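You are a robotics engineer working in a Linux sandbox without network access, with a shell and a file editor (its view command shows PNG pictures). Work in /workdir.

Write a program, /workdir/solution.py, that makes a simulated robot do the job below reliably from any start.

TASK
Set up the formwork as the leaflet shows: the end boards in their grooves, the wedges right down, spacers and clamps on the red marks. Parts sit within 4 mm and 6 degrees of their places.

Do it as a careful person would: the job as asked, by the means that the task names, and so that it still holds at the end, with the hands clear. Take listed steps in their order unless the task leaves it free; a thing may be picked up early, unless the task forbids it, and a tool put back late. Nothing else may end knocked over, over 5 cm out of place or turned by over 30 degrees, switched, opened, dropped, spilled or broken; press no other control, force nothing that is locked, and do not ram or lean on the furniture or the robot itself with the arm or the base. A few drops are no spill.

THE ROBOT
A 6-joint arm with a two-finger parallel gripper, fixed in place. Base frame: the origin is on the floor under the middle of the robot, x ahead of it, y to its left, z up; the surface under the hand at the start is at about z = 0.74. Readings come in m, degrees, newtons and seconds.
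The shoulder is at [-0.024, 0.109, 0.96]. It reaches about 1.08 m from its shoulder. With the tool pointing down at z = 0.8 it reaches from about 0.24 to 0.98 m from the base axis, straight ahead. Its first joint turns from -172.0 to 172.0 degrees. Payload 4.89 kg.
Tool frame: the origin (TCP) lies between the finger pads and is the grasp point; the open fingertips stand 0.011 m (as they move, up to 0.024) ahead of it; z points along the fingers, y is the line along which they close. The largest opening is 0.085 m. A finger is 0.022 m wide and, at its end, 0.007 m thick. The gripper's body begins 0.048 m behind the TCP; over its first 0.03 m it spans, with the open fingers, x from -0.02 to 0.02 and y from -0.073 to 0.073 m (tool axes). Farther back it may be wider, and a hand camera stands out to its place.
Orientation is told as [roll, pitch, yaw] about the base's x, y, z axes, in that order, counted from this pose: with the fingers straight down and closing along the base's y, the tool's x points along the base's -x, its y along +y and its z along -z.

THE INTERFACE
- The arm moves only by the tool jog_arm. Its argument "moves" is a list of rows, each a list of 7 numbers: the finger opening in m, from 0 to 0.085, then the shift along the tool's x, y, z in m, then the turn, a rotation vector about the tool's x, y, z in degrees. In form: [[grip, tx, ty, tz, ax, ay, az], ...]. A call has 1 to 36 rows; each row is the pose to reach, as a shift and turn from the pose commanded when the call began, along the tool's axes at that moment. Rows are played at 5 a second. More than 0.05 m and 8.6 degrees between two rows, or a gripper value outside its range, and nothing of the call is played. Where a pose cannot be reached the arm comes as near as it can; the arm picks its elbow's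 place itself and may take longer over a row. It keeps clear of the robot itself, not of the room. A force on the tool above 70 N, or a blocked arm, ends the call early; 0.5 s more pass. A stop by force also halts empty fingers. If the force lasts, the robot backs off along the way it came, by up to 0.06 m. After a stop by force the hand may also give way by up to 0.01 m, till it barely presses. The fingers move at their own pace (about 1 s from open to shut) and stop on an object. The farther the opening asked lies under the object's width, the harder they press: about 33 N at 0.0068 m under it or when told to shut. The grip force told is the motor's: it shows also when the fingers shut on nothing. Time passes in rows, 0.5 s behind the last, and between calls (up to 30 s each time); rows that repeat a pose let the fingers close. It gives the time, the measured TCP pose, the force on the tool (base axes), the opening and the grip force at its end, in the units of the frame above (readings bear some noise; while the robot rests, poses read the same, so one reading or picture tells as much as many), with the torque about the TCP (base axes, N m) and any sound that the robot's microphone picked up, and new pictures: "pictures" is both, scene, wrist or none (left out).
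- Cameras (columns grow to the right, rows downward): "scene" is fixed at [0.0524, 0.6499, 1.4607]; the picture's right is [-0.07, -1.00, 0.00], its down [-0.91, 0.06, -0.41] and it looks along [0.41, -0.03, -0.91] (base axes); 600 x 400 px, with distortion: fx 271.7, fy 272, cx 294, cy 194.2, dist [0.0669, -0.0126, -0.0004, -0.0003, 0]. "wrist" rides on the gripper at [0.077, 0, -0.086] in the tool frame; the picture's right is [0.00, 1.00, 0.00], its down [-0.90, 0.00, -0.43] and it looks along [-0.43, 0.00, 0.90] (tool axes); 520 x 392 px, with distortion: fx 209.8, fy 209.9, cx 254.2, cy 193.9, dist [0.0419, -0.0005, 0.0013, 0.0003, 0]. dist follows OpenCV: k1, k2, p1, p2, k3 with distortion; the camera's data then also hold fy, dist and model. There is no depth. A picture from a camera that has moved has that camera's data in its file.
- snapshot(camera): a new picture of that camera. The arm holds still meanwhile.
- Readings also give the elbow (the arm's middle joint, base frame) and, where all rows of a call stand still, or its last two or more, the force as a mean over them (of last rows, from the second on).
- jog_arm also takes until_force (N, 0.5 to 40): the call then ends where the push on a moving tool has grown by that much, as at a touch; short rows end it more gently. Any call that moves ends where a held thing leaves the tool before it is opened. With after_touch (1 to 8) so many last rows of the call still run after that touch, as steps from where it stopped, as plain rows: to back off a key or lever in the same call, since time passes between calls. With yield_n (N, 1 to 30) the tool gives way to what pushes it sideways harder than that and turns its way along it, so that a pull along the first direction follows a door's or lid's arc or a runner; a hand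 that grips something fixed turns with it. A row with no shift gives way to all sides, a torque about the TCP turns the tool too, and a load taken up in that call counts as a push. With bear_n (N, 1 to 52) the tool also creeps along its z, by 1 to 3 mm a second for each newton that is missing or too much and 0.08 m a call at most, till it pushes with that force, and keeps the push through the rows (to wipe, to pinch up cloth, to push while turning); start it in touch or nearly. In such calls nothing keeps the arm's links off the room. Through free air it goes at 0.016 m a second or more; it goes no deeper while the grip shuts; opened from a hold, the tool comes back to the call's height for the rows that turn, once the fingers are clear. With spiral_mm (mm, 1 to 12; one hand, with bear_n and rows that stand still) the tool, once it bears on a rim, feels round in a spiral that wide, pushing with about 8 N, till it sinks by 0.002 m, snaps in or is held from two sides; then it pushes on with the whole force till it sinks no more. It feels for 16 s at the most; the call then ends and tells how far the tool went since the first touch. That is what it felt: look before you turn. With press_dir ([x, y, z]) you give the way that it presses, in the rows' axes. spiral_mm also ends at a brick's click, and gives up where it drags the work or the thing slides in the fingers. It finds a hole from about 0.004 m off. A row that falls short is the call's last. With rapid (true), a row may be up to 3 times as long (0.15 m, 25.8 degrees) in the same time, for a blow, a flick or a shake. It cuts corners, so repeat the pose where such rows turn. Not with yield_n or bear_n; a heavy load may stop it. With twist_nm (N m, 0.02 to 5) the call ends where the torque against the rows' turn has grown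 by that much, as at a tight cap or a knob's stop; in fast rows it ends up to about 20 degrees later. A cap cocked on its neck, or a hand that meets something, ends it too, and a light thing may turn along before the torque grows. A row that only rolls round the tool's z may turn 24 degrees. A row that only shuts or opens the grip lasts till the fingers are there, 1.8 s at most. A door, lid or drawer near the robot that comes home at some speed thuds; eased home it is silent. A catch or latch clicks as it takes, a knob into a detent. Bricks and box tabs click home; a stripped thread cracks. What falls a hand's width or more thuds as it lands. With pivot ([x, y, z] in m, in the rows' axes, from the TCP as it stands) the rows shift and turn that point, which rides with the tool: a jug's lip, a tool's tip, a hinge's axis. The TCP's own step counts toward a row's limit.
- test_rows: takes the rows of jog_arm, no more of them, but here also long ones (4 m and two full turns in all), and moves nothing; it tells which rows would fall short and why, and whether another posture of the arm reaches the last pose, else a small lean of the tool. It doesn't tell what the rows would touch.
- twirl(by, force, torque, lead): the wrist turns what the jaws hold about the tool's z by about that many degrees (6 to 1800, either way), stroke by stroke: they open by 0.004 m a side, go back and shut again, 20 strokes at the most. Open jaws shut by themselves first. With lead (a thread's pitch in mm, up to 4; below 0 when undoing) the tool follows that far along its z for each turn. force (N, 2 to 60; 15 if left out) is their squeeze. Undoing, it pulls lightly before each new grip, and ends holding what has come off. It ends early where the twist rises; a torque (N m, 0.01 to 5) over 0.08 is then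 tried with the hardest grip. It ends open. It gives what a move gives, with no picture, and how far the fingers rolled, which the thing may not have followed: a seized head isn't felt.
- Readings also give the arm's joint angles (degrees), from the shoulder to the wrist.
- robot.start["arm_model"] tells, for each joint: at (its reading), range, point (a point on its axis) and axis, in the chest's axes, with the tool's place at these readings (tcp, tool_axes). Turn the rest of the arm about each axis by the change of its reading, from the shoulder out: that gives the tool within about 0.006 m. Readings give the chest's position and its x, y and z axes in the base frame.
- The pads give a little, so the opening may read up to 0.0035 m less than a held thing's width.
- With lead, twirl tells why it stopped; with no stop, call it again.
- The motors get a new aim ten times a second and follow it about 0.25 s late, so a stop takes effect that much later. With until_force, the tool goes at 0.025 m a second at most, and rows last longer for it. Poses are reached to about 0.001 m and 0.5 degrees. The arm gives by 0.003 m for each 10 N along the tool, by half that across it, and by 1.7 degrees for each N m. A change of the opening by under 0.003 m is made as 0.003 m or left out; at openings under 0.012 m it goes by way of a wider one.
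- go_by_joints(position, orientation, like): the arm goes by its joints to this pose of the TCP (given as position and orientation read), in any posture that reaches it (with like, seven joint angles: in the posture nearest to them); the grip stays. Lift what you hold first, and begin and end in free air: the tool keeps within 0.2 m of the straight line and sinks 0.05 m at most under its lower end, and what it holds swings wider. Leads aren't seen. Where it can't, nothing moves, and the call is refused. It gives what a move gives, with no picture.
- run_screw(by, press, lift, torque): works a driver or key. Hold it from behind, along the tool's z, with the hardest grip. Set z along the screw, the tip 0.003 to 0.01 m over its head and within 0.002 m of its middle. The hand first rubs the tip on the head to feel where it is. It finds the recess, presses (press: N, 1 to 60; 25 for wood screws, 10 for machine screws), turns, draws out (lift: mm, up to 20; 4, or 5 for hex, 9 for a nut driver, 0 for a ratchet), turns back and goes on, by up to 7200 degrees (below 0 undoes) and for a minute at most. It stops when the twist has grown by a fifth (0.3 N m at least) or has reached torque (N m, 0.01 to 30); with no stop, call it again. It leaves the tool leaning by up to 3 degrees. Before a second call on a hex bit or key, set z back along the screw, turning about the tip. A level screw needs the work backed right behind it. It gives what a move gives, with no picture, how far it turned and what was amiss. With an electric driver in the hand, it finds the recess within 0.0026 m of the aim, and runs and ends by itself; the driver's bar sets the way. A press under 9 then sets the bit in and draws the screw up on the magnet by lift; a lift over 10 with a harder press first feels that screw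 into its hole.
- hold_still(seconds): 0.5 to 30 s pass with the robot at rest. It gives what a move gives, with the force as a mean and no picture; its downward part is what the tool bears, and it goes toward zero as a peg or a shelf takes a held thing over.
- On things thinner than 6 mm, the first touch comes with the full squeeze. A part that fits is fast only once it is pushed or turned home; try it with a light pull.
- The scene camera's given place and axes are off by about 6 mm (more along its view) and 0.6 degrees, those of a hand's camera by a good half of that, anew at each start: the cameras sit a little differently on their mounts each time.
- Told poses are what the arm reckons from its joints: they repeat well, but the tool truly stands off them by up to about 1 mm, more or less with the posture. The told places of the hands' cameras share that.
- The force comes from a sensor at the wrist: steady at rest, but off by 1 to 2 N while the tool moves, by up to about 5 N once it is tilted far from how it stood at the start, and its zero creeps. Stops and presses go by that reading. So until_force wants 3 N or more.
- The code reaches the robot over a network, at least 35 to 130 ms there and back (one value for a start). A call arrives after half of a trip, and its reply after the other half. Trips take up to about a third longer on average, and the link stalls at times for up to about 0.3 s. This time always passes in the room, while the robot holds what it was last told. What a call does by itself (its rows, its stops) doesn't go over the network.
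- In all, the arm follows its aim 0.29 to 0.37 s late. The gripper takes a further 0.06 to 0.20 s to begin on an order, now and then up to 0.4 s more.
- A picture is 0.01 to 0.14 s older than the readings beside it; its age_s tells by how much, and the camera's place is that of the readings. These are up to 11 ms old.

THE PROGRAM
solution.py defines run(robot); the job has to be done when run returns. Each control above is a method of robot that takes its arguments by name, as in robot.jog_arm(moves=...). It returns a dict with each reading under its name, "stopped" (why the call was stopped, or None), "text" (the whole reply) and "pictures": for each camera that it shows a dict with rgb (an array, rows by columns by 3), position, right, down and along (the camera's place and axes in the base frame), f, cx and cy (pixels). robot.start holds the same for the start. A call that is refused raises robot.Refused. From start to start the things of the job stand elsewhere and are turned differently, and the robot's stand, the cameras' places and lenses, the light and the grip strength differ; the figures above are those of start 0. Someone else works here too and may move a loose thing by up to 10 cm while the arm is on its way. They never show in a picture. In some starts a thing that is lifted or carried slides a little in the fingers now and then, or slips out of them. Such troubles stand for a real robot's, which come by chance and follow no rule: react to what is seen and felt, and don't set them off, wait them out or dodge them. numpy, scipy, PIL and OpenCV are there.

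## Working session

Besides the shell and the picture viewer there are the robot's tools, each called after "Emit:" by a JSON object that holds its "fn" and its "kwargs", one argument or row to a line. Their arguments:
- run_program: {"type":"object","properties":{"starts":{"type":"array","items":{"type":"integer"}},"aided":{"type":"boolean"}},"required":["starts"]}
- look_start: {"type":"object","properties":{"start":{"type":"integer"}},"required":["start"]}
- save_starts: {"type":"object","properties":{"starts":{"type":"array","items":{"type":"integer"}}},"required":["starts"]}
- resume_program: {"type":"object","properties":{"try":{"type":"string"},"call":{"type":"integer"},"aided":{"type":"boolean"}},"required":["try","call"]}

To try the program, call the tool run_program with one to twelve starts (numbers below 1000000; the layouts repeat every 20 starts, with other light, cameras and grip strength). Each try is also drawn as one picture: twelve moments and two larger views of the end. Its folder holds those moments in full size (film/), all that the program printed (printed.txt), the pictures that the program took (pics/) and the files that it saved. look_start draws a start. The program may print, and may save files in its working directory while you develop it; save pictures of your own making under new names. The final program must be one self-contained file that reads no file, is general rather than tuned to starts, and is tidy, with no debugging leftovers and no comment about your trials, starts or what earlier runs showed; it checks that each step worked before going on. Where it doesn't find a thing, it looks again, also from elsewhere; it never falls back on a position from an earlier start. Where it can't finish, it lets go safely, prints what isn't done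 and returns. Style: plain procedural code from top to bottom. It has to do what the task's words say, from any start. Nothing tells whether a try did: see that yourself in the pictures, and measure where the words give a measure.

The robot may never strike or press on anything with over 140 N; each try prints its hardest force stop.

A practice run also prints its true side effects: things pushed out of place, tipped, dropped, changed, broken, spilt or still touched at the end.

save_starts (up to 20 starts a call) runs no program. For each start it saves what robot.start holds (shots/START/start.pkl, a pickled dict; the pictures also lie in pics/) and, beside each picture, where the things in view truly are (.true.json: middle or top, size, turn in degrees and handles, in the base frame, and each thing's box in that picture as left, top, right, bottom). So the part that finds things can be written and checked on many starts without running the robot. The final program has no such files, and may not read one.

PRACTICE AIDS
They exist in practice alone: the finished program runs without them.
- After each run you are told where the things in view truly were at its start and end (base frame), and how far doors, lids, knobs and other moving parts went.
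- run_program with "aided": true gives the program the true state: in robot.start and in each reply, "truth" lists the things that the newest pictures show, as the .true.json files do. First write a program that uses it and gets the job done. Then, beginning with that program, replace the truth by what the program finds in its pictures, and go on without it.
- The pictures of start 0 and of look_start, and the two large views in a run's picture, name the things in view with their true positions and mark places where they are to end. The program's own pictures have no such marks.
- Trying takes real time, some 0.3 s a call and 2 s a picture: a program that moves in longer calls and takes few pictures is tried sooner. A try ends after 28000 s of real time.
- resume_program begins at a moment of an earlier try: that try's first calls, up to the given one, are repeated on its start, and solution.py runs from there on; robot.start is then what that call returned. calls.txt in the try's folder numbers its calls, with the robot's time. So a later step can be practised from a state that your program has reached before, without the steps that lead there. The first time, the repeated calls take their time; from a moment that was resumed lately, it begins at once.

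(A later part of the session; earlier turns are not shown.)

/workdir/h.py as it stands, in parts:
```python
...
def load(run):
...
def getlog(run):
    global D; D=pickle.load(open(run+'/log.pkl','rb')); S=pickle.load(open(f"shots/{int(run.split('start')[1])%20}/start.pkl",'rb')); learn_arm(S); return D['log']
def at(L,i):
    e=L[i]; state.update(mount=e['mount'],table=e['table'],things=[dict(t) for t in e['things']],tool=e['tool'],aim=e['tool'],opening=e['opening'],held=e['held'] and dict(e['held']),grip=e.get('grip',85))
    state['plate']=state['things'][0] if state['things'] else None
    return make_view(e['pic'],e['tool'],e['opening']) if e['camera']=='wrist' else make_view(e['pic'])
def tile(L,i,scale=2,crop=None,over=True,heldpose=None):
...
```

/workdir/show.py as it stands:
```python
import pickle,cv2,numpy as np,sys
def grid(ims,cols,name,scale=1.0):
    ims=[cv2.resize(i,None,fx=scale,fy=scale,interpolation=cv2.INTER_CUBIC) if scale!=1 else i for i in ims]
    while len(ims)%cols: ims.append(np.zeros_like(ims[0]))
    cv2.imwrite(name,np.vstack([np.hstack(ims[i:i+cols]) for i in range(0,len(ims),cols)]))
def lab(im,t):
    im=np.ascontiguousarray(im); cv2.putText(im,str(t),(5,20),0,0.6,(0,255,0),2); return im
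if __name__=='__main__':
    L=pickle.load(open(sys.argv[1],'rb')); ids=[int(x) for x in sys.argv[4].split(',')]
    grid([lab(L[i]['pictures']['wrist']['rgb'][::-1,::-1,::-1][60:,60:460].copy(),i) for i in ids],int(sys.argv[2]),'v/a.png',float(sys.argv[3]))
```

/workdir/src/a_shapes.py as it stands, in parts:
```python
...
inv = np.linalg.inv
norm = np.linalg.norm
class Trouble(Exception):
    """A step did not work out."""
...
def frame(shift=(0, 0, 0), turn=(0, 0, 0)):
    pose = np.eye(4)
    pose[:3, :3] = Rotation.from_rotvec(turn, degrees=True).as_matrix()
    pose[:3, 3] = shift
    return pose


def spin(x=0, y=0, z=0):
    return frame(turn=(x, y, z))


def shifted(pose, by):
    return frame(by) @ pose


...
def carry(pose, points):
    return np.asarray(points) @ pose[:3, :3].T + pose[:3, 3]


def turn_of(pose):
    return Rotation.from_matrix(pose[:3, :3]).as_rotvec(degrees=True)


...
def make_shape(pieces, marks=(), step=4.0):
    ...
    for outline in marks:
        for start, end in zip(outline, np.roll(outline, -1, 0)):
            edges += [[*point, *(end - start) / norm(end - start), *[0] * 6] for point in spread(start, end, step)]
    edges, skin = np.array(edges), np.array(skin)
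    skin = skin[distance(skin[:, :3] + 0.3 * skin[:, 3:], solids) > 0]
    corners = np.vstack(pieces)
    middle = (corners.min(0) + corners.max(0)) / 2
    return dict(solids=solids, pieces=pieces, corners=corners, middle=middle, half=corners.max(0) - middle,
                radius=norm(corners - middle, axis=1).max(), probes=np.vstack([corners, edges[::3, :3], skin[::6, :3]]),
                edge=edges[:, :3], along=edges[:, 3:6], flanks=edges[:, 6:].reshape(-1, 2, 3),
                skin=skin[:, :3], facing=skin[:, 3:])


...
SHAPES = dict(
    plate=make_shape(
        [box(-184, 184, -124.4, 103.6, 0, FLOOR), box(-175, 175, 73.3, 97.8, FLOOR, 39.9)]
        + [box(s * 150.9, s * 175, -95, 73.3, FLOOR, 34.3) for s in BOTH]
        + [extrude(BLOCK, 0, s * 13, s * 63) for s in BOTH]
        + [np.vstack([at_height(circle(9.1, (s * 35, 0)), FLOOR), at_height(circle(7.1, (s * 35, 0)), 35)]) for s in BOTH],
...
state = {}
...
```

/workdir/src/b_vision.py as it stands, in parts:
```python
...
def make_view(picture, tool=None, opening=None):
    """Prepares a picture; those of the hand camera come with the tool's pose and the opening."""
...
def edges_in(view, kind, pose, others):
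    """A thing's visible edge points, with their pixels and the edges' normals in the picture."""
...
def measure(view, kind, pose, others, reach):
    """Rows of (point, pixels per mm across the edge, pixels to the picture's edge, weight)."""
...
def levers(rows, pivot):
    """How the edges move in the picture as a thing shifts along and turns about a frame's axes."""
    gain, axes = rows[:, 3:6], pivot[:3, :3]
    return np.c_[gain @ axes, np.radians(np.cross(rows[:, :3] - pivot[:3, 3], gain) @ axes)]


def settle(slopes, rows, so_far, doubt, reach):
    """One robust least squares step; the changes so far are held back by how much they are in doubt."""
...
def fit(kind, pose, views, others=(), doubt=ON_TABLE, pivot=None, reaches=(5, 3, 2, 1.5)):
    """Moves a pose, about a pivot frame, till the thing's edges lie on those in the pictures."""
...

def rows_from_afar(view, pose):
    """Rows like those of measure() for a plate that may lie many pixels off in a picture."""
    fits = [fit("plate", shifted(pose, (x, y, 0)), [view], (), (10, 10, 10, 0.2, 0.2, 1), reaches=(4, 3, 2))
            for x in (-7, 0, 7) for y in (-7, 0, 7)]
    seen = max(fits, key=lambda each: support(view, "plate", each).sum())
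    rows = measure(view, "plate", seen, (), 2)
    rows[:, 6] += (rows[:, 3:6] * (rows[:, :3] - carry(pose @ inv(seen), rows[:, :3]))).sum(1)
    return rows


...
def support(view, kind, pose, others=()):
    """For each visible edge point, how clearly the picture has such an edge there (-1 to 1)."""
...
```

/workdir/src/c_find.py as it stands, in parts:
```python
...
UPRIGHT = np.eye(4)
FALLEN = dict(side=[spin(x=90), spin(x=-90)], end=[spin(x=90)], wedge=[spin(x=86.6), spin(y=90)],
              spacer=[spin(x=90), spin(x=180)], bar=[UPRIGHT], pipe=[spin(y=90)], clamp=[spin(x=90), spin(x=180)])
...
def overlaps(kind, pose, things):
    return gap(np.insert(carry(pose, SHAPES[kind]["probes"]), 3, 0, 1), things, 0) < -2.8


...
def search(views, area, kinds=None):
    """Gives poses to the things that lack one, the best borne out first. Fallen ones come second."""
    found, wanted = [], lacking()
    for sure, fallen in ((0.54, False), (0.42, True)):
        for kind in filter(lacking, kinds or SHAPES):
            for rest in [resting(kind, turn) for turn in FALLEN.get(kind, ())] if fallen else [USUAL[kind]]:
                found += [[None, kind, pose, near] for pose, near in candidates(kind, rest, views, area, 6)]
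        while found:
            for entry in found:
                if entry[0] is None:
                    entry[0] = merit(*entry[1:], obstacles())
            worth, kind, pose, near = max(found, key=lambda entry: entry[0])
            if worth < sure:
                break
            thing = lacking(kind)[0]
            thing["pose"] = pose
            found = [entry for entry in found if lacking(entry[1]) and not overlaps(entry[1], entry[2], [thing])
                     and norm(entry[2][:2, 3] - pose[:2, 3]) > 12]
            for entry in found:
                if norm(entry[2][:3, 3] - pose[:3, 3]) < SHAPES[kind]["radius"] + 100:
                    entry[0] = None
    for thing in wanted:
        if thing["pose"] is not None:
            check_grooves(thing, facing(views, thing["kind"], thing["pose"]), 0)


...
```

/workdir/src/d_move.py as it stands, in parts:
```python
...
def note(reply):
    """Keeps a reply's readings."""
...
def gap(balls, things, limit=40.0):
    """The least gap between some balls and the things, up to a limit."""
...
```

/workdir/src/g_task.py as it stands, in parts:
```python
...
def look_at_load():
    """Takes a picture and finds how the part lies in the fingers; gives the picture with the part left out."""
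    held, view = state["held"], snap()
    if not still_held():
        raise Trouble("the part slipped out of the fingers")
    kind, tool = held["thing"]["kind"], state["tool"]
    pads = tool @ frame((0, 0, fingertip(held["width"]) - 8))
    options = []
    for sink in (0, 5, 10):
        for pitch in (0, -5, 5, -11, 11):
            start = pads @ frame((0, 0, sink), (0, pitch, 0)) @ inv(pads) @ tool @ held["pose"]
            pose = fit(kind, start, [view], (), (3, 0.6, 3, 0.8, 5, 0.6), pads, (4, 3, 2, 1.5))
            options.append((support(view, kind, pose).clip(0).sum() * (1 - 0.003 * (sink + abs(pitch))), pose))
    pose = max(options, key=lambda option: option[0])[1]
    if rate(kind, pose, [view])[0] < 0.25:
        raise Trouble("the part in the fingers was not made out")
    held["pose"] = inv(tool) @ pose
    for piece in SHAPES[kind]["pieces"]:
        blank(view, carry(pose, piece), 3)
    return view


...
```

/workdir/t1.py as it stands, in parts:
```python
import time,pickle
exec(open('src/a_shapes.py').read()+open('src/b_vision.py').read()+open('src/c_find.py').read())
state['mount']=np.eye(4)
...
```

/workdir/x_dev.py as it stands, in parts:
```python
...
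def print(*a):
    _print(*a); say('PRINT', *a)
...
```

```bash
cd /workdir && python - <<'E'
s=open('src/a_shapes.py').read()
s=s.replace("probes=np.vstack([corners, edges[::3, :3], skin[::6, :3]]),","core=skin[::3, :3] - 4 * skin[::3, 3:],\n                probes=np.vstack([corners, edges[::3, :3], skin[::6, :3]]),")
open('src/a_shapes.py','w').write(s)
s=open('src/c_find.py').read()
s=s.replace('''    return gap(np.insert(carry(pose, SHAPES[kind]["probes"]), 3, 0, 1), things, 0) < -2.8''','''    points = np.vstack([SHAPES[kind]["probes"], SHAPES[kind]["core"]])
    return gap(np.insert(carry(pose, points), 3, 0, 1), things, 0) < -2.8''')
s=s.replace('''[thing])
                     and norm(entry[2][:2, 3] - pose[:2, 3]) > 12]''','''[thing])]''')
s=s.replace("end=[spin(x=90)]","end=[spin(x=90), spin(y=90)]")
open('src/c_find.py','w').write(s)
s=open('src/b_vision.py').read()
s=s.replace('''def rows_from_afar''','''def fit_held(kind, pose, view, pads, doubt, reaches):
    """Like fit(), between the pads. Edges that run along the pads say nothing sure of a slide between them."""
    start, change = inv(pads) @ pose, np.zeros(6)
    for reach in reaches:
        rows = measure(view, kind, pose, (), reach)
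        slopes = levers(rows, shifted(pads, pads[:3, :3] @ change[:3]))
        slopes[abs(slopes[:, 1]) > 0.6 * norm(slopes[:, :3], axis=1), ::2] *= 0.1
        change += settle(slopes, rows, change, doubt, reach)
        pose = pads @ frame(change[:3], change[3:]) @ start
    return pose


def rate_held(kind, pose, view):
    """How well a picture bears out a pose between the pads, the edges across them counting as much as the rest."""
    normal = edges_in(view, kind, pose, ())[2]
    values, across = support(view, kind, pose), abs(normal[:, 0]) < 0.6
    return (values[across].sum() + 0.8) / (across.sum() + 2) / 2 + (values[~across].sum() + 0.8) / (len(values) - across.sum() + 2) / 2


def rows_from_afar''')
open('src/b_vision.py','w').write(s)
s=open('src/g_task.py').read()
a=s.index('    options = []\n    for sink'); b=s.index('    held["pose"] = inv(tool) @ pose')
s=s[:a]+'''    options = [(0.1, fit_held(kind, tool @ held["pose"], view, pads, (0.8, 0.5, 0.5, 0.8, 0.5, 0.5), (5, 3, 2)))]
    for x, z in ((0, 0), (0, 4), (0, 9), (0, 15), (0, -4), (4, 0), (-4, 0), (5, 6), (-5, 6)):
        for pitch in (0, -4, 4, -9, 9, -16, 16, -24, 24):
            start = pads @ frame((x, 0, z), (0, pitch, 0)) @ inv(pads) @ tool @ held["pose"]
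            options.append((-0.003 * (abs(x) + abs(z) + abs(pitch)), fit_held(kind, start, view, pads, (3, 0.5, 3, 0.8, 3, 0.5), (7, 4, 2))))
    worth, pose = max(((bonus + rate_held(kind, each, view), each) for bonus, each in options), key=lambda option: option[0])
    if worth < 0.35:
        raise Trouble("the part in the fingers was not made out")
'''+s[b:]
open('src/g_task.py','w').write(s)
E
cat > t12.py <<'E'
exec(open('h.py').read())
L=getlog(glob.glob('runs/'+sys.argv[1]+'*')[0]); ims=[]; last=None
for i in map(int,sys.argv[2].split(',')):
    v=at(L,i)
    if last is not None and L[i-1]['held']: state['held']['pose']=last
    p0=state['held']['pose']; k=state['held']['thing']['kind']; snap=lambda: make_view(L[i]['pic'],L[i]['tool'],L[i]['opening']); t0=time.time()
    try: look_at_load()
    except Trouble as e: print(e)
    last=state['held']['pose']; d=inv(p0)@last
    print(i,k,d[:3,3],turn_of(d),'%.2f -> %.2f'%(rate_held(k,state['tool']@p0,v),rate_held(k,state['tool']@last,v)),'%.1fs'%(time.time()-t0))
    ims.append(tile(L,i,2,(215,315,0,392),heldpose=last))
grid(ims[-9:],9,'v/a.png')
E
python t12.py 007 17,18,19,20,21,22,23,24,27,28,29,33,34,35,36,37,38,39,40,41 2>&1 | tail -30
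```

```text
src/b_vision.py:117: RuntimeWarning: invalid value encountered in sqrt
  merit = peak * np.sqrt(np.minimum(strength, 0.3)) * np.exp(-1.5 * (steps / reach) ** 2)
17 side [-0.82  0.18  0.07] [-0.24 -0.22  0.1 ] 0.41 -> 0.89 0.5s
18 side [ 0.15 -0.01  0.02] [-0.01 -0.04 -0.1 ] 0.87 -> 0.87 0.5s
19 side [ 0.07 -0.03 -0.18] [ 0.04  0.34 -0.01] 0.78 -> 0.89 0.5s
20 side [-0.38 -0.04 -0.1 ] [ 0.06  0.16 -0.09] 0.84 -> 0.88 0.5s
21 side [-0.32  0.09 -0.05] [-0.07  0.07  0.  ] 0.84 -> 0.89 0.5s
22 side [ 0.35 -0.    0.01] [ 0.01  0.04 -0.06] 0.79 -> 0.87 0.5s
23 side [-0.88  0.02 -0.26] [-0.02  0.43  0.01] 0.70 -> 0.88 0.5s
24 side [ 0.47 -0.04 -0.02] [ 0.06  0.14 -0.04] 0.70 -> 0.87 0.5s
Traceback (most recent call last):
  File "/workdir/t12.py", line 6, in <module>
    p0=state['held']['pose']; k=state['held']['thing']['kind']; snap=lambda: make_view(L[i]['pic'],L[i]['tool'],L[i]['opening']); t0=time.time()
       ~~~~~~~~~~~~~^^^^^^^^
TypeError: 'NoneType' object is not subscriptable
```

```bash
cd /workdir && cat > t13.py <<'E'
exec(open('h.py').read())
L=getlog('runs/007_start1'); S=pickle.load(open('shots/1/start.pkl','rb')); note(S); C0=inv(state['tool'])@make_view(S['pictures']['wrist'])['told']
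print(C0,{k:v for k,v in L[20]['pic'].items() if k!='rgb'})
for i in range(0,42):
    v=at(L,i); d=inv(state['tool'])@v['told']@inv(C0); print(i,d[:3,3],turn_of(d),L[i]['pic'].get('age_s'),end='\n' if i%2 else ' | ')
E
python t13.py
```

```text
[[ -0.    -0.9   -0.43  77.7 ]
 [  1.    -0.    -0.    -0.26]
 [  0.    -0.43   0.9  -86.1 ]
 [  0.     0.     0.     1.  ]] {'position': array([ 0.68, -0.01,  0.95]), 'right': array([1.  , 0.01, 0.  ]), 'down': array([ 0.01, -0.91,  0.42]), 'along': array([ 0.  , -0.42, -0.91]), 'f': 209.8, 'cx': 254.2, 'cy': 193.9, 'fy': 209.9, 'dist': array([ 0.04, -0.  ,  0.  ,  0.  ,  0.  ]), 'model': 'radial', 'age_s': 0.101}
0 [-0.42  0.02  0.21] [-0.04  0.   -0.03] 0.1 | 1 [-0.23  0.08 -0.19] [-0.04 -0.04  0.02] 0.114
2 [-0.27  0.34 -0.01] [ 0.    0.03 -0.03] 0.132 | 3 [-1.31  0.54  0.29] [-0.04  0.07 -0.08] 0.108
4 [-1.3   0.14 -0.07] [-0.05  0.   -0.01] 0.128 | 5 [-0.49 -0.11  0.47] [ 0.03 -0.02 -0.08] 0.127
6 [-0.18  0.18  0.33] [ 0.04 -0.03 -0.07] 0.111 | 7 [-0.36  0.66  0.46] [ 0.02  0.02 -0.02] 0.105
8 [-0.58  0.36  0.27] [ 0.   -0.02  0.01] 0.132 | 9 [-0.21  0.21  0.22] [ 0.   -0.03  0.  ] 0.127
10 [-0.43 -0.03  0.28] [-0.05 -0.02 -0.08] 0.132 | 11 [-0.67 -0.17  0.09] [-0.06  0.02 -0.  ] 0.103
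12 [-0.69 -0.36  0.2 ] [-0.03 -0.03 -0.01] 0.12 | 13 [-0.53  0.03  0.4 ] [-0.07 -0.09 -0.01] 0.103
14 [-0.49 -0.1   0.18] [-0.08 -0.04 -0.03] 0.117 | 15 [-0.65 -0.24  0.06] [ 0.01 -0.07 -0.05] 0.111
16 [-0.36  0.26  0.07] [-0.02 -0.02 -0.02] 0.115 | 17 [-1.31 -0.44  0.08] [-0.12  0.06 -0.07] 0.111
18 [-1.16 -0.41  0.24] [-0.1   0.06  0.  ] 0.107 | 19 [-0.87 -0.33  0.3 ] [-0.05  0.05 -0.06] 0.119
20 [-1.12 -0.22  0.3 ] [-0.06  0.05 -0.  ] 0.101 | 21 [-1.38 -0.4   0.16] [-0.07  0.   -0.  ] 0.103
22 [-0.98 -0.38  0.17] [-0.09  0.    0.01] 0.108 | 23 [-1.56 -0.45  0.26] [-0.09 -0.05 -0.01] 0.11
24 [-1.01 -0.32  0.01] [-0.04  0.03 -0.02] 0.115 | 25 [-0.43  0.13  0.53] [-0.05  0.04 -0.07] 0.107
26 [-0.45  0.33  0.28] [-0.04 -0.   -0.  ] 0.124 | 27 [-0.28  0.08  0.07] [-0.09  0.   -0.03] 0.105
28 [-1.13 -0.27 -0.06] [-0.12 -0.02 -0.01] 0.119 | 29 [-1.26 -0.05  0.21] [-0.04  0.06 -0.01] 0.115
30 [-0.43  0.08  0.16] [-0.04 -0.03 -0.08] 0.115 | 31 [-0.66 -0.13  0.32] [-0.05 -0.03  0.01] 0.108
32 [-1.18 -0.34  0.41] [-0.14  0.06 -0.01] 0.105 | 33 [-0.19 -0.09 -0.19] [0.04 0.01 0.01] 0.104
34 [-0.28 -0.16  0.16] [ 0.01 -0.01 -0.04] 0.103 | 35 [-0.22 -0.01  0.15] [-0.04  0.01 -0.07] 0.111
36 [-0.17  0.3   0.21] [ 0.   -0.04 -0.07] 0.12 | 37 [-0.19  0.29  0.06] [ 0.05 -0.04 -0.05] 0.103
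38 [-0.46  0.26  0.28] [ 0.02  0.02 -0.02] 0.125 | 39 [0.08 0.15 0.09] [-0.01 -0.03 -0.04] 0.12
40 [-0.37 -0.06 -0.15] [-0.01 -0.03 -0.  ] 0.106 | 41 [-0.2   0.07 -0.09] [-0.03 -0.01  0.02] 0.101
```

```bash
cd /workdir && ls && wc -l src/*.py x_dev.py h.py && cat mk.sh && cat src/a_shapes.py
```

```text
cols.pkl
explore_base.py
h.py
m2.py
m3.py
m_parts.py
m_plate.py
meas.py
mk.sh
ov.py
pics
plate.pkl
plates.pkl
runs
shots
show.py
solution.py
src
start0
sv.py
t0.py
t1.py
t10.py
t11.py
t12.py
t13.py
t2.py
t3.py
t4.py
t5.py
t6.py
t7.py
t8.py
t9.py
v
x_dev.py
x_survey.py
  252 src/a_shapes.py
  218 src/b_vision.py
  213 src/c_find.py
  164 src/d_move.py
   99 src/e_plan.py
   83 src/f_form.py
  354 src/g_task.py
   60 x_dev.py
   51 h.py
 1494 total
cat src/[a-z]_*.py > solution.py; [ "$1" = final ] || cat x_dev.py >> solution.py; python -c "import solution" && wc -l solution.py
"""Sets up the practice formwork in the order of the leaflet.

Parts are found by matching their edges in the hand camera's pictures. Lengths are in mm,
angles in degrees and poses are 4 x 4 frames in the robot's base frame. The plate's frame has
its origin on the table between the pins, x along the side boards and y toward the back rail.
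"""
from functools import cache

import cv2
import numpy as np
from scipy.spatial import ConvexHull
from scipy.spatial.transform import Rotation

inv = np.linalg.inv
norm = np.linalg.norm


class Trouble(Exception):
    """A step did not work out."""


# ---------------------------------------------------------------- frames

def frame(shift=(0, 0, 0), turn=(0, 0, 0)):
    pose = np.eye(4)
    pose[:3, :3] = Rotation.from_rotvec(turn, degrees=True).as_matrix()
    pose[:3, 3] = shift
    return pose


def spin(x=0, y=0, z=0):
    return frame(turn=(x, y, z))


def shifted(pose, by):
    return frame(by) @ pose


def raised(pose, by):
    return shifted(pose, (0, 0, by))


def carry(pose, points):
    return np.asarray(points) @ pose[:3, :3].T + pose[:3, 3]


def turn_of(pose):
    return Rotation.from_matrix(pose[:3, :3]).as_rotvec(degrees=True)


def heading(vector):
    return np.degrees(np.arctan2(vector[1], vector[0]))


def wrap(angle):
    return (angle + 180) % 360 - 180


# ---------------------------------------------------------------- shapes

def extrude(profile, axis, start, end):
    profile = np.array(profile, float)
    return np.vstack([np.insert(profile, axis, start, 1), np.insert(profile, axis, end, 1)])


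def box(x0, x1, y0, y1, z0, z1):
    return extrude([(x0, y0), (x1, y0), (x1, y1), (x0, y1)], 2, z0, z1)


def circle(radius, centre=(0, 0), corners=24):
    angle = np.arange(corners) * 2 * np.pi / corners
    return np.c_[np.cos(angle), np.sin(angle)] * radius + centre


def at_height(outline, z):
    return np.insert(np.array(outline, float), 2, z, 1)


def planes_of(corners):
    return np.unique(ConvexHull(corners).equations.round(6), axis=0)


def distance(points, solids):
    """How far each point lies outside the nearest of some convex solids (below 0: inside)."""
    return np.min([(points @ planes[:, :3].T + planes[:, 3]).max(-1) for planes in solids], axis=0)


def spread(start, end, step):
    count = max(1, int(norm(end - start) / step))
    return start + (end - start) * ((np.arange(count) + 0.5) / count)[:, None]


def make_shape(pieces, marks=(), step=4.0):
    """Samples the edges and the skin of a body made of convex pieces and painted outlines."""
    solids = [planes_of(piece) for piece in pieces]
    edges, skin = [], []
    for piece in pieces:
        hull = ConvexHull(piece)
        for face, corners in enumerate(hull.simplices):
            normal = hull.equations[face, :3]
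            a, b, c = piece[corners]
            for middle in spread(a, (b + c) / 2, 2 * step):
                share = norm(middle - a) / norm((b + c) / 2 - a)
                skin += [[*point, *normal] for point in spread(a + (b - a) * share, a + (c - a) * share, 2 * step)]
            for skipped, other in enumerate(hull.neighbors[face]):
                beyond = hull.equations[other, :3]
                if other < face or normal @ beyond > 0.999:
                    continue
                start, end = piece[np.delete(corners, skipped)]
                along = (end - start) / norm(end - start)
                points = spread(start, end, step)
                around = circle(0.4, corners=20) @ [[0.99, 0.14], [-0.14, 0.99]] @ [normal, np.cross(along, normal)]
                buried = (distance(points[:, None] + around, solids) < 0).mean(1)
                if normal @ beyond > 0.9:
                    edges += [[*point, *along, *normal, *beyond] for point in points[buried < 0.55]]
                else:
                    edges += [[*point, *along, *[0] * 6] for point in points[(abs(buried - 0.5) > 0.08) & (buried < 0.9)]]
    for outline in marks:
        for start, end in zip(outline, np.roll(outline, -1, 0)):
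            edges += [[*point, *(end - start) / norm(end - start), *[0] * 6] for point in spread(start, end, step)]
    edges, skin = np.array(edges), np.array(skin)
    skin = skin[distance(skin[:, :3] + 0.3 * skin[:, 3:], solids) > 0]
    corners = np.vstack(pieces)
    middle = (corners.min(0) + corners.max(0)) / 2
    return dict(solids=solids, pieces=pieces, corners=corners, middle=middle, half=corners.max(0) - middle,
                radius=norm(corners - middle, axis=1).max(), core=skin[::3, :3] - 4 * skin[::3, 3:],
                probes=np.vstack([corners, edges[::3, :3], skin[::6, :3]]),
                edge=edges[:, :3], along=edges[:, 3:6], flanks=edges[:, 6:].reshape(-1, 2, 3),
                skin=skin[:, :3], facing=skin[:, 3:])


BOTH = (-1, 1)
FLOOR = 21.0
RIM = FLOOR + 70
MARKS = [at_height([(s * 72, -52), (s * 98, -52), (s * 98, 52), (s * 72, 52)], FLOOR + 0.3) for s in BOTH]
BLOCK = [(-83.6, FLOOR), (-88.0, 59), (-90.4, 61.2), (-108, 61.2), (-122.2, FLOOR)]
SHEET = np.array([(-210, -96, 2), (210, -96, 2), (210, 57, 265), (-210, 57, 265.0)])
SHAPES = dict(
    plate=make_shape(
        [box(-184, 184, -124.4, 103.6, 0, FLOOR), box(-175, 175, 73.3, 97.8, FLOOR, 39.9)]
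        + [box(s * 150.9, s * 175, -95, 73.3, FLOOR, 34.3) for s in BOTH]
        + [extrude(BLOCK, 0, s * 13, s * 63) for s in BOTH]
        + [np.vstack([at_height(circle(9.1, (s * 35, 0)), FLOOR), at_height(circle(7.1, (s * 35, 0)), 35)]) for s in BOTH],
        MARKS, 5),
    wall=make_shape([box(-700, 700, 450, 470, 0, 700)], step=100),
    leaflet=make_shape([np.vstack([SHEET, SHEET + (0, 4, -2)]), box(-210, 210, -92, 96, 0, 2)], step=10),
    stand=make_shape([box(-60, 60, -25, 25, 0, 6)] + [box(-60, 60, s * 7.4, s * 25, 6, 36) for s in BOTH]),
    rack=make_shape([box(-71, 71, -37, 37, 0, 4)] + [box(s * 59, s * 71, a, b, 4, 20) for s in BOTH
                                                     for a, b in ((-37, -26.7), (-13.3, 13.3), (26.7, 37))]),
    side=make_shape(
        [box(-149.8, 149.8, -10.4, 4.4, 0, 69.8), box(-116.8, 116.8, 4.4, 10.4, 0, 69.8)]
        + [box(s * 133.2, s * 149.8, 4.4, 10.4, 0, 69.8) for s in BOTH],
        [np.array([(s * x, -10.4, 0), (s * x, 10.4, 0), (s * x, 10.4, 69.8), (s * x, -10.4, 69.8)])
         for s in BOTH for x in (72.6, 97.4)]),
    end=make_shape([box(-57.4, 57.4, -7.4, 7.4, 0, 69.5)], step=3),
    wedge=make_shape([extrude([(-5, 0), (5, 0), (10, 85), (-10, 85)], 0, -17.5, 17.5)], step=2.5),
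    spacer=make_shape(
        [box(-51, 51, -11, 11, 0, 17), extrude([(-19.6, 17), (19.6, 17), (19.6, 24), (17.5, 27), (-17.5, 27), (-19.6, 24)], 1, -11, 11)]
        + [extrude([(s * 30.4, 17), (s * 51, 17), (s * 51, 27), (s * 32.5, 27), (s * 30.4, 24)], 1, -11, 11) for s in BOTH], step=2.5),
    bar=make_shape([extrude(circle(5.2, corners=16), 0, -107.5, 107.5)], step=3),
    pipe=make_shape([extrude(circle(12.5), 2, 0, 70)], [at_height(circle(9.5), z) for z in (0, 70)], 2.5),
    clamp=make_shape(
        [box(-80.7, 80.7, -9.7, 9.7, 30, 42)]
        + [extrude([(s * 80.7, 30), (s * 80.7, 0), (s * 76.2, 0), (s * 73.7, 6.5), (s * 73.7, 30)], 1, -9.7, 9.7) for s in BOTH], step=3))

# What the program knows as it goes: the robot, its last reply, the aim of the arm and of the
# fingers, the hand camera's correction, the pictures, the things and the one in the hand.
state = {}


# ---------------------------------------------------------------- the hand and the arm

def fingertip(opening):
    """How far the fingertips stand ahead of the tool's origin."""
    return np.sqrt(57.5 ** 2 - (opening / 2 - 5.7) ** 2) - 33


def finger_links(opening):
    """One finger's links as (start, end, radius, half width), in the tool's y and z."""
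    tip = np.array([opening / 2, fingertip(opening)])
    crank = np.radians(33) - np.arcsin((opening / 2 - 5.7) / 57.5)
    driver = np.array([30.6 + 31.7 * np.cos(crank), -83.5 + 31.7 * np.sin(crank)])
    joint, knuckle = tip + (7.5, -44.5), tip + (25.5, -51)
    inner = joint + (np.array([13.2, -77.5]) - joint) * 0.25
    return [(tip + (3.5, -3.5), tip + (3.5, -34), 3.5, 11), (tip + (8.5, -13), tip + (9.5, -40), 4.5, 7.5),
            (joint, knuckle, 6, 7.5), (knuckle, driver, 6, 13.5), (joint, inner, 6, 15),
            (inner, np.array([13.2, -77.5]), 6, 19.5)]


def hand_pieces(opening):
    """Convex pieces that cover what the hand camera sees of the gripper, in the tool's frame."""
    pieces = [box(-30, 30, -30, 30, -110, -58)]
    for start, end, radius, half in finger_links(opening):
        profile = np.vstack([circle(radius * 1.1, start, 8), circle(radius * 1.1, end, 8)])
        pieces += [extrude(profile * (s, 1), 0, -half, half) for s in BOTH]
    tip = fingertip(opening)
    return pieces + [box(-11, 11, s * opening / 2, s * (opening / 2 + 7), tip - 37.5, tip) for s in BOTH]


@cache
def hand_balls(opening):
    """Balls (x, y, z, radius) that fill the fingers, the gripper's body and the camera."""
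    balls = [(0, 0, -90, 38), (0, -35, -88, 22), (0, 35, -88, 22), (0, 0, -125, 42), (0, 0, -165, 44), (0, 0, -205, 48),
             (84, 0, -100, 28), (58, 0, -118, 20)]
    for start, end, radius, half in finger_links(opening):
        for y, z in np.linspace(start, end, int(norm(end - start) / (1.5 * radius)) + 2):
            balls += [(x, s * y, z, radius) for s in BOTH for x in np.linspace(radius - half, half - radius, int(half / radius) + 1)]
    balls += [(x, s * (opening / 2 + y), fingertip(opening), 0) for s in BOTH for x in (-11, 0, 11) for y in (0, 7)]
    return np.array(balls)


def learn_arm(start):
    """Takes the arm's lengths from its model: a base joint, a planar arm and an offset wrist."""
    model = start["arm_model"]
    point = (np.array(model["point"]) + start["chest position"]) * 1000
    axis = np.array(model["axis"])
    tool = (np.array(model["tcp"]) + start["chest position"]) * 1000
    state["arm"] = dict(
        base=point[0], upper=norm(np.cross(point[3] - point[1], axis[1])), fore=norm(np.cross(point[4] - point[3], axis[1])),
        offset=(point[5] - point[0]) @ axis[1], wrist=norm(np.cross(point[6] - point[4], axis[1]) @ axis[6]),
        hand=(tool - point[5]) @ axis[6])


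def posture(tool):
    """The arm's swing, wrist roll, elbow bend and link balls at a tool pose; None if out of reach."""
    arm = state["arm"]
    wrist = tool[:3, 3] - arm["hand"] * tool[:3, 2]
    out = wrist - arm["base"]
    if norm(out[:2]) < 260:
        return None
    swing = np.arctan2(out[1], out[0]) - np.arcsin(arm["offset"] / norm(out[:2]))
    ahead, left = np.array([np.cos(swing), np.sin(swing), 0]), np.array([-np.sin(swing), np.cos(swing), 0])
    link = np.cross(tool[:3, 2], left)
    if norm(link) < 0.4:
        return None
    link /= norm(link)
    reach = out - arm["wrist"] * link - arm["offset"] * left
    span = norm(reach)
    bend = np.degrees(np.arccos(np.clip((span ** 2 - arm["upper"] ** 2 - arm["fore"] ** 2) / (2 * arm["upper"] * arm["fore"]), -1, 1)))
    roll = np.degrees(np.arctan2(np.cross(tool[:3, 0], link) @ tool[:3, 2], -link @ tool[:3, 0]))
    if not 20 < bend < 150 or abs(roll) > 165:
        return None
    rise = np.arctan2(reach[2], reach @ ahead) + np.arccos((span ** 2 + arm["upper"] ** 2 - arm["fore"] ** 2) / (2 * span * arm["upper"]))
    elbow = arm["upper"] * (np.cos(rise) * ahead + (0, 0, np.sin(rise)))
    slope = np.degrees(np.arctan2(link[2], link @ ahead) - np.arctan2((reach - elbow)[2], (reach - elbow) @ ahead))
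    if slope > 105:
        return None
    balls = [(*wrist, 62), (*wrist - arm["wrist"] * link, 62)]
    balls += [(*arm["base"] + elbow + (reach - elbow) * share, 58) for share in (0.5, 0.75, 1)]
    return dict(swing=np.degrees(swing), roll=roll, bend=bend, balls=np.array(balls))
```

```bash
cd /workdir && cat src/b_vision.py
```

```text
# ---------------------------------------------------------------- pictures

def make_view(picture, tool=None, opening=None):
    """Prepares a picture; those of the hand camera come with the tool's pose and the opening."""
    told = np.eye(4)
    told[:3, :3] = Rotation.from_matrix(np.c_[picture["right"], picture["down"], picture["along"]]).as_matrix()
    told[:3, 3] = np.array(picture["position"]) * 1000
    image = cv2.GaussianBlur(picture["rgb"].astype(np.float32), (0, 0), 0.7)
    view = dict(told=told, tool=tool, image=image, focal=np.array([picture["f"], picture.get("fy", picture["f"])]),
                centre=np.array([picture["cx"], picture["cy"]]), dist=picture.get("dist", np.zeros(5)))
    level = image.mean(2) + 25
    dx, dy = (cv2.Sobel(image, -1, *order) / 8 / level[..., None] for order in ((1, 0), (0, 1)))
    xx, yy, xy = (dx * dx).sum(2), (dy * dy).sum(2), (dx * dy).sum(2)
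    view["grain"] = float(np.sqrt(np.percentile(xx + yy, 30)))
    view["grid"] = np.dstack([xx - yy, 2 * xy]) / (xx + yy + (2 * view["grain"] + 0.025) ** 2)[..., None]
    view["free"] = np.zeros(level.shape, np.uint8)
    view["free"][4:-4, 4:-4] = 1
    if tool is not None:
        for piece in hand_pieces(opening):
            blank(view, carry(tool, piece), 5)
    chroma = -np.diff(np.log(image + 6), axis=2)
    grey = (abs(chroma) < 0.2).all(2) & (view["free"] > 0)
    view["chroma"] = chroma - (np.median(chroma[grey], axis=0) if grey.any() else 0)
    return view


def camera_of(view):
    return view["told"] if view["tool"] is None else view["told"] @ state["mount"]


def project(view, points):
    """The pixels of points; those behind or far beside the camera fall outside the picture."""
    local = carry(inv(camera_of(view)), points)
    x, y = np.moveaxis(local[..., :2] / np.maximum(local[..., 2:], 1), -1, 0).clip(-30, 30)
    square = np.minimum(x * x + y * y, 3.5)
    k1, k2, p1, p2, k3 = view["dist"]
    radial = 1 + square * (k1 + square * (k2 + square * k3))
    bent = np.stack([x * radial + 2 * p1 * x * y + p2 * (square + 2 * x * x),
                     y * radial + p1 * (square + 2 * y * y) + 2 * p2 * x * y], -1)
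    return np.where(local[..., 2:] > 1, bent * view["focal"] + view["centre"], -1e4)


def blank(view, corners, margin):
    """Leaves what a convex piece covers out of a picture."""
    pixels = project(view, corners)
    pixels = pixels[pixels[:, 0] > -9e3]
    if len(pixels):
        outline = cv2.convexHull(pixels.round().astype(np.int32))
        cv2.fillConvexPoly(view["free"], outline, 0)
        cv2.polylines(view["free"], [outline], True, 0, 2 * margin)


def lookup(image, pixels, method=cv2.INTER_LINEAR):
    pixels = np.asarray(pixels, np.float32)
    if pixels.ndim == 2:
        return lookup(image, pixels[None], method)[0]
    return cv2.remap(image, pixels, None, method)


def hidden(eye, points, solids):
    """Which points a solid hides from the eye."""
    covered = np.zeros(len(points), bool)
    for planes in solids:
        near = planes[:, :3] @ eye + planes[:, 3] + 0.3
        far = points @ planes[:, :3].T + planes[:, 3] + 0.3
        share = near / np.where(near == far, 1e-9, near - far)
        enter = np.where((near > 0) & (far <= 0), share, 0).max(1)
        leave = np.where((near <= 0) & (far > 0), share, 1).min(1)
        covered |= (enter < leave) & ~((near > 0) & (far > 0)).any(1)
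    return covered


def in_sight(view, kind, pose, points, others):
    """The indices of those points of a thing, given in its own frame, that a picture shows."""
    shape, eye = SHAPES[kind], camera_of(view)[:3, 3]
    world = carry(pose, points)
    seen = np.flatnonzero(lookup(view["free"], project(view, world), cv2.INTER_NEAREST))
    if len(seen):
        seen = seen[~hidden(carry(inv(pose), eye), points[seen], shape["solids"])]
    ray = carry(pose, shape["middle"]) - eye
    for other in others:
        body = SHAPES[other["kind"]]
        aside = carry(other["pose"], body["middle"]) - eye
        share = np.clip(aside @ ray / (ray @ ray), 0, 1)
        if len(seen) and norm(aside - share * ray) < body["radius"] + shape["radius"]:
            back = inv(other["pose"])
            seen = seen[~hidden(carry(back, eye), carry(back, world[seen]), body["solids"])]
    return seen


def edges_in(view, kind, pose, others):
    """A thing's visible edge points, with their pixels and the edges' normals in the picture."""
    shape = SHAPES[kind]
    toward = carry(inv(pose), camera_of(view)[:3, 3]) - shape["edge"]
    outline = np.flatnonzero(np.einsum("nij,nj->ni", shape["flanks"], toward).prod(1) <= 0)
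    seen = outline[in_sight(view, kind, pose, shape["edge"][outline], others)]
    points = carry(pose, shape["edge"][seen])
    pixels = project(view, points)
    along = project(view, points + shape["along"][seen] @ pose[:3, :3].T) - pixels
    length = norm(along, axis=1)
    clear = length * norm(toward[seen], axis=1) > 0.25 * view["focal"][0]
    return points[clear], pixels[clear], along[clear][:, ::-1] * (-1, 1) / length[clear, None]


def measure(view, kind, pose, others, reach):
    """Rows of (point, pixels per mm across the edge, pixels to the picture's edge, weight)."""
    points, pixels, normal = edges_in(view, kind, pose, others)
    if not len(points):
        return np.zeros((0, 8))
    steps = np.arange(-reach - 1, reach + 1.01, 0.5)
    line = pixels[:, None] + steps[:, None] * normal[:, None]
    profile = np.mean([lookup(view["image"], line + s * normal[:, None, ::-1] * (-1, 1), cv2.INTER_CUBIC) for s in (-1, 0, 1)], axis=0)
    slope = norm(profile[:, 2:] - profile[:, :-2], axis=2)
    before, here, after, steps = slope[:, :-2], slope[:, 1:-1], slope[:, 2:], steps[2:-2]
    strength = here / (profile[:, 2:-2].mean(2) + 25)
    peak = (here > before) & (here >= after) & (strength > view["grain"] + 0.012)
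    merit = peak * np.sqrt(np.minimum(strength, 0.3)) * np.exp(-1.5 * (steps / reach) ** 2)
    best = np.arange(len(points)), merit.argmax(1)
    offset = steps[best[1]] + 0.25 * (before[best] - after[best]) / np.minimum(before[best] - 2 * here[best] + after[best], -1e-6)
    gain = np.stack([((project(view, points + unit) - pixels) * normal).sum(1) for unit in np.eye(3)], 1)
    weight = np.minimum(strength[best] / (4 * view["grain"] + 0.08), 1)
    return np.c_[points, gain, offset, weight][peak[best]]


def levers(rows, pivot):
    """How the edges move in the picture as a thing shifts along and turns about a frame's axes."""
    gain, axes = rows[:, 3:6], pivot[:3, :3]
    return np.c_[gain @ axes, np.radians(np.cross(rows[:, :3] - pivot[:3, 3], gain) @ axes)]


def settle(slopes, rows, so_far, doubt, reach):
    """One robust least squares step; the changes so far are held back by how much they are in doubt."""
    prior = 1 / np.square(doubt)
    step = np.zeros(len(prior))
    for scale in (0.6, 0.4, 0.3, 0.2):
        weight = rows[:, 7] / (1 + ((rows[:, 6] - slopes @ step) / (scale * reach)) ** 2)
        step = np.linalg.solve((slopes.T * weight) @ slopes + np.diag(prior), slopes.T @ (weight * rows[:, 6]) - prior * so_far)
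    return step


ON_TABLE = (20, 20, 0.15, 0.02, 0.02, 10)


def fit(kind, pose, views, others=(), doubt=ON_TABLE, pivot=None, reaches=(5, 3, 2, 1.5)):
    """Moves a pose, about a pivot frame, till the thing's edges lie on those in the pictures."""
    if pivot is None:
        pivot = frame(carry(pose, SHAPES[kind]["middle"]))
    start, change = inv(pivot) @ pose, np.zeros(6)
    for reach in reaches:
        rows = np.vstack([measure(view, kind, pose, others, reach) for view in views])
        change += settle(levers(rows, shifted(pivot, pivot[:3, :3] @ change[:3])), rows, change, doubt, reach)
        pose = pivot @ frame(change[:3], change[3:]) @ start
    return pose


def fit_held(kind, pose, view, pads, doubt, reaches):
    """Like fit(), between the pads. Edges that run along the pads say nothing sure of a slide between them."""
    start, change = inv(pads) @ pose, np.zeros(6)
    for reach in reaches:
        rows = measure(view, kind, pose, (), reach)
        slopes = levers(rows, shifted(pads, pads[:3, :3] @ change[:3]))
        slopes[abs(slopes[:, 1]) > 0.6 * norm(slopes[:, :3], axis=1), ::2] *= 0.1
        change += settle(slopes, rows, change, doubt, reach)
        pose = pads @ frame(change[:3], change[3:]) @ start
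    return pose


def rate_held(kind, pose, view):
    """How well a picture bears out a pose between the pads, the edges across them counting as much as the rest."""
    normal = edges_in(view, kind, pose, ())[2]
    values, across = support(view, kind, pose), abs(normal[:, 0]) < 0.6
    return (values[across].sum() + 0.8) / (across.sum() + 2) / 2 + (values[~across].sum() + 0.8) / (len(values) - across.sum() + 2) / 2


def rows_from_afar(view, pose):
    """Rows like those of measure() for a plate that may lie many pixels off in a picture."""
    fits = [fit("plate", shifted(pose, (x, y, 0)), [view], (), (10, 10, 10, 0.2, 0.2, 1), reaches=(4, 3, 2))
            for x in (-7, 0, 7) for y in (-7, 0, 7)]
    seen = max(fits, key=lambda each: support(view, "plate", each).sum())
    rows = measure(view, "plate", seen, (), 2)
    rows[:, 6] += (rows[:, 3:6] * (rows[:, :3] - carry(pose @ inv(seen), rows[:, :3]))).sum(1)
    return rows


def calibrate(plate, views):
    """Finds the hand camera's true place on its mount together with the plate's pose."""
    change, start = np.zeros(12), plate["pose"]
    doubt = (20, 20, 3, 0.05, 0.05, 5, 4, 4, 4, 0.5, 0.5, 0.5)
    for reach in (20, 10, 3, 2, 1.5, 1.5):
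        rows = [rows_from_afar(view, plate["pose"]) if reach > 5 else measure(view, "plate", plate["pose"], (), reach) for view in views]
        slopes = np.vstack([np.c_[levers(part, plate["pose"]), -levers(part, camera_of(view))] for part, view in zip(rows, views)])
        change += settle(slopes, np.vstack(rows), change, doubt, reach)
        plate["pose"] = start @ frame(change[:3], change[3:6])
        state["mount"] = frame(change[6:9], change[9:])


def drift(view, things, others):
    """The small move that lays things of known pose on their edges in one picture."""
    pivot = frame((*view["tool"][:2, 3], state["table"] + RIM))
    change, move = np.zeros(6), np.eye(4)
    for reach in (3, 2, 1.5):
        moved = [dict(kind=thing["kind"], pose=move @ thing["pose"]) for thing in things]
        rows = np.vstack([measure(view, thing["kind"], thing["pose"], [*others, *(each for each in moved if each is not thing)], reach)
                          for thing in moved])
        change += settle(levers(rows, pivot), rows, change, (0.5, 0.5, 0.15, 0.02, 0.02, 0.15), reach)
        move = pivot @ frame(change[:3], change[3:]) @ inv(pivot)
    return move


def support(view, kind, pose, others=()):
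    """For each visible edge point, how clearly the picture has such an edge there (-1 to 1)."""
    _, pixels, normal = edges_in(view, kind, pose, others)
    if not len(pixels):
        return np.zeros(0)
    x, y = normal.T
    return (lookup(view["grid"], pixels) * np.c_[x * x - y * y, 2 * x * y]).sum(1)
```

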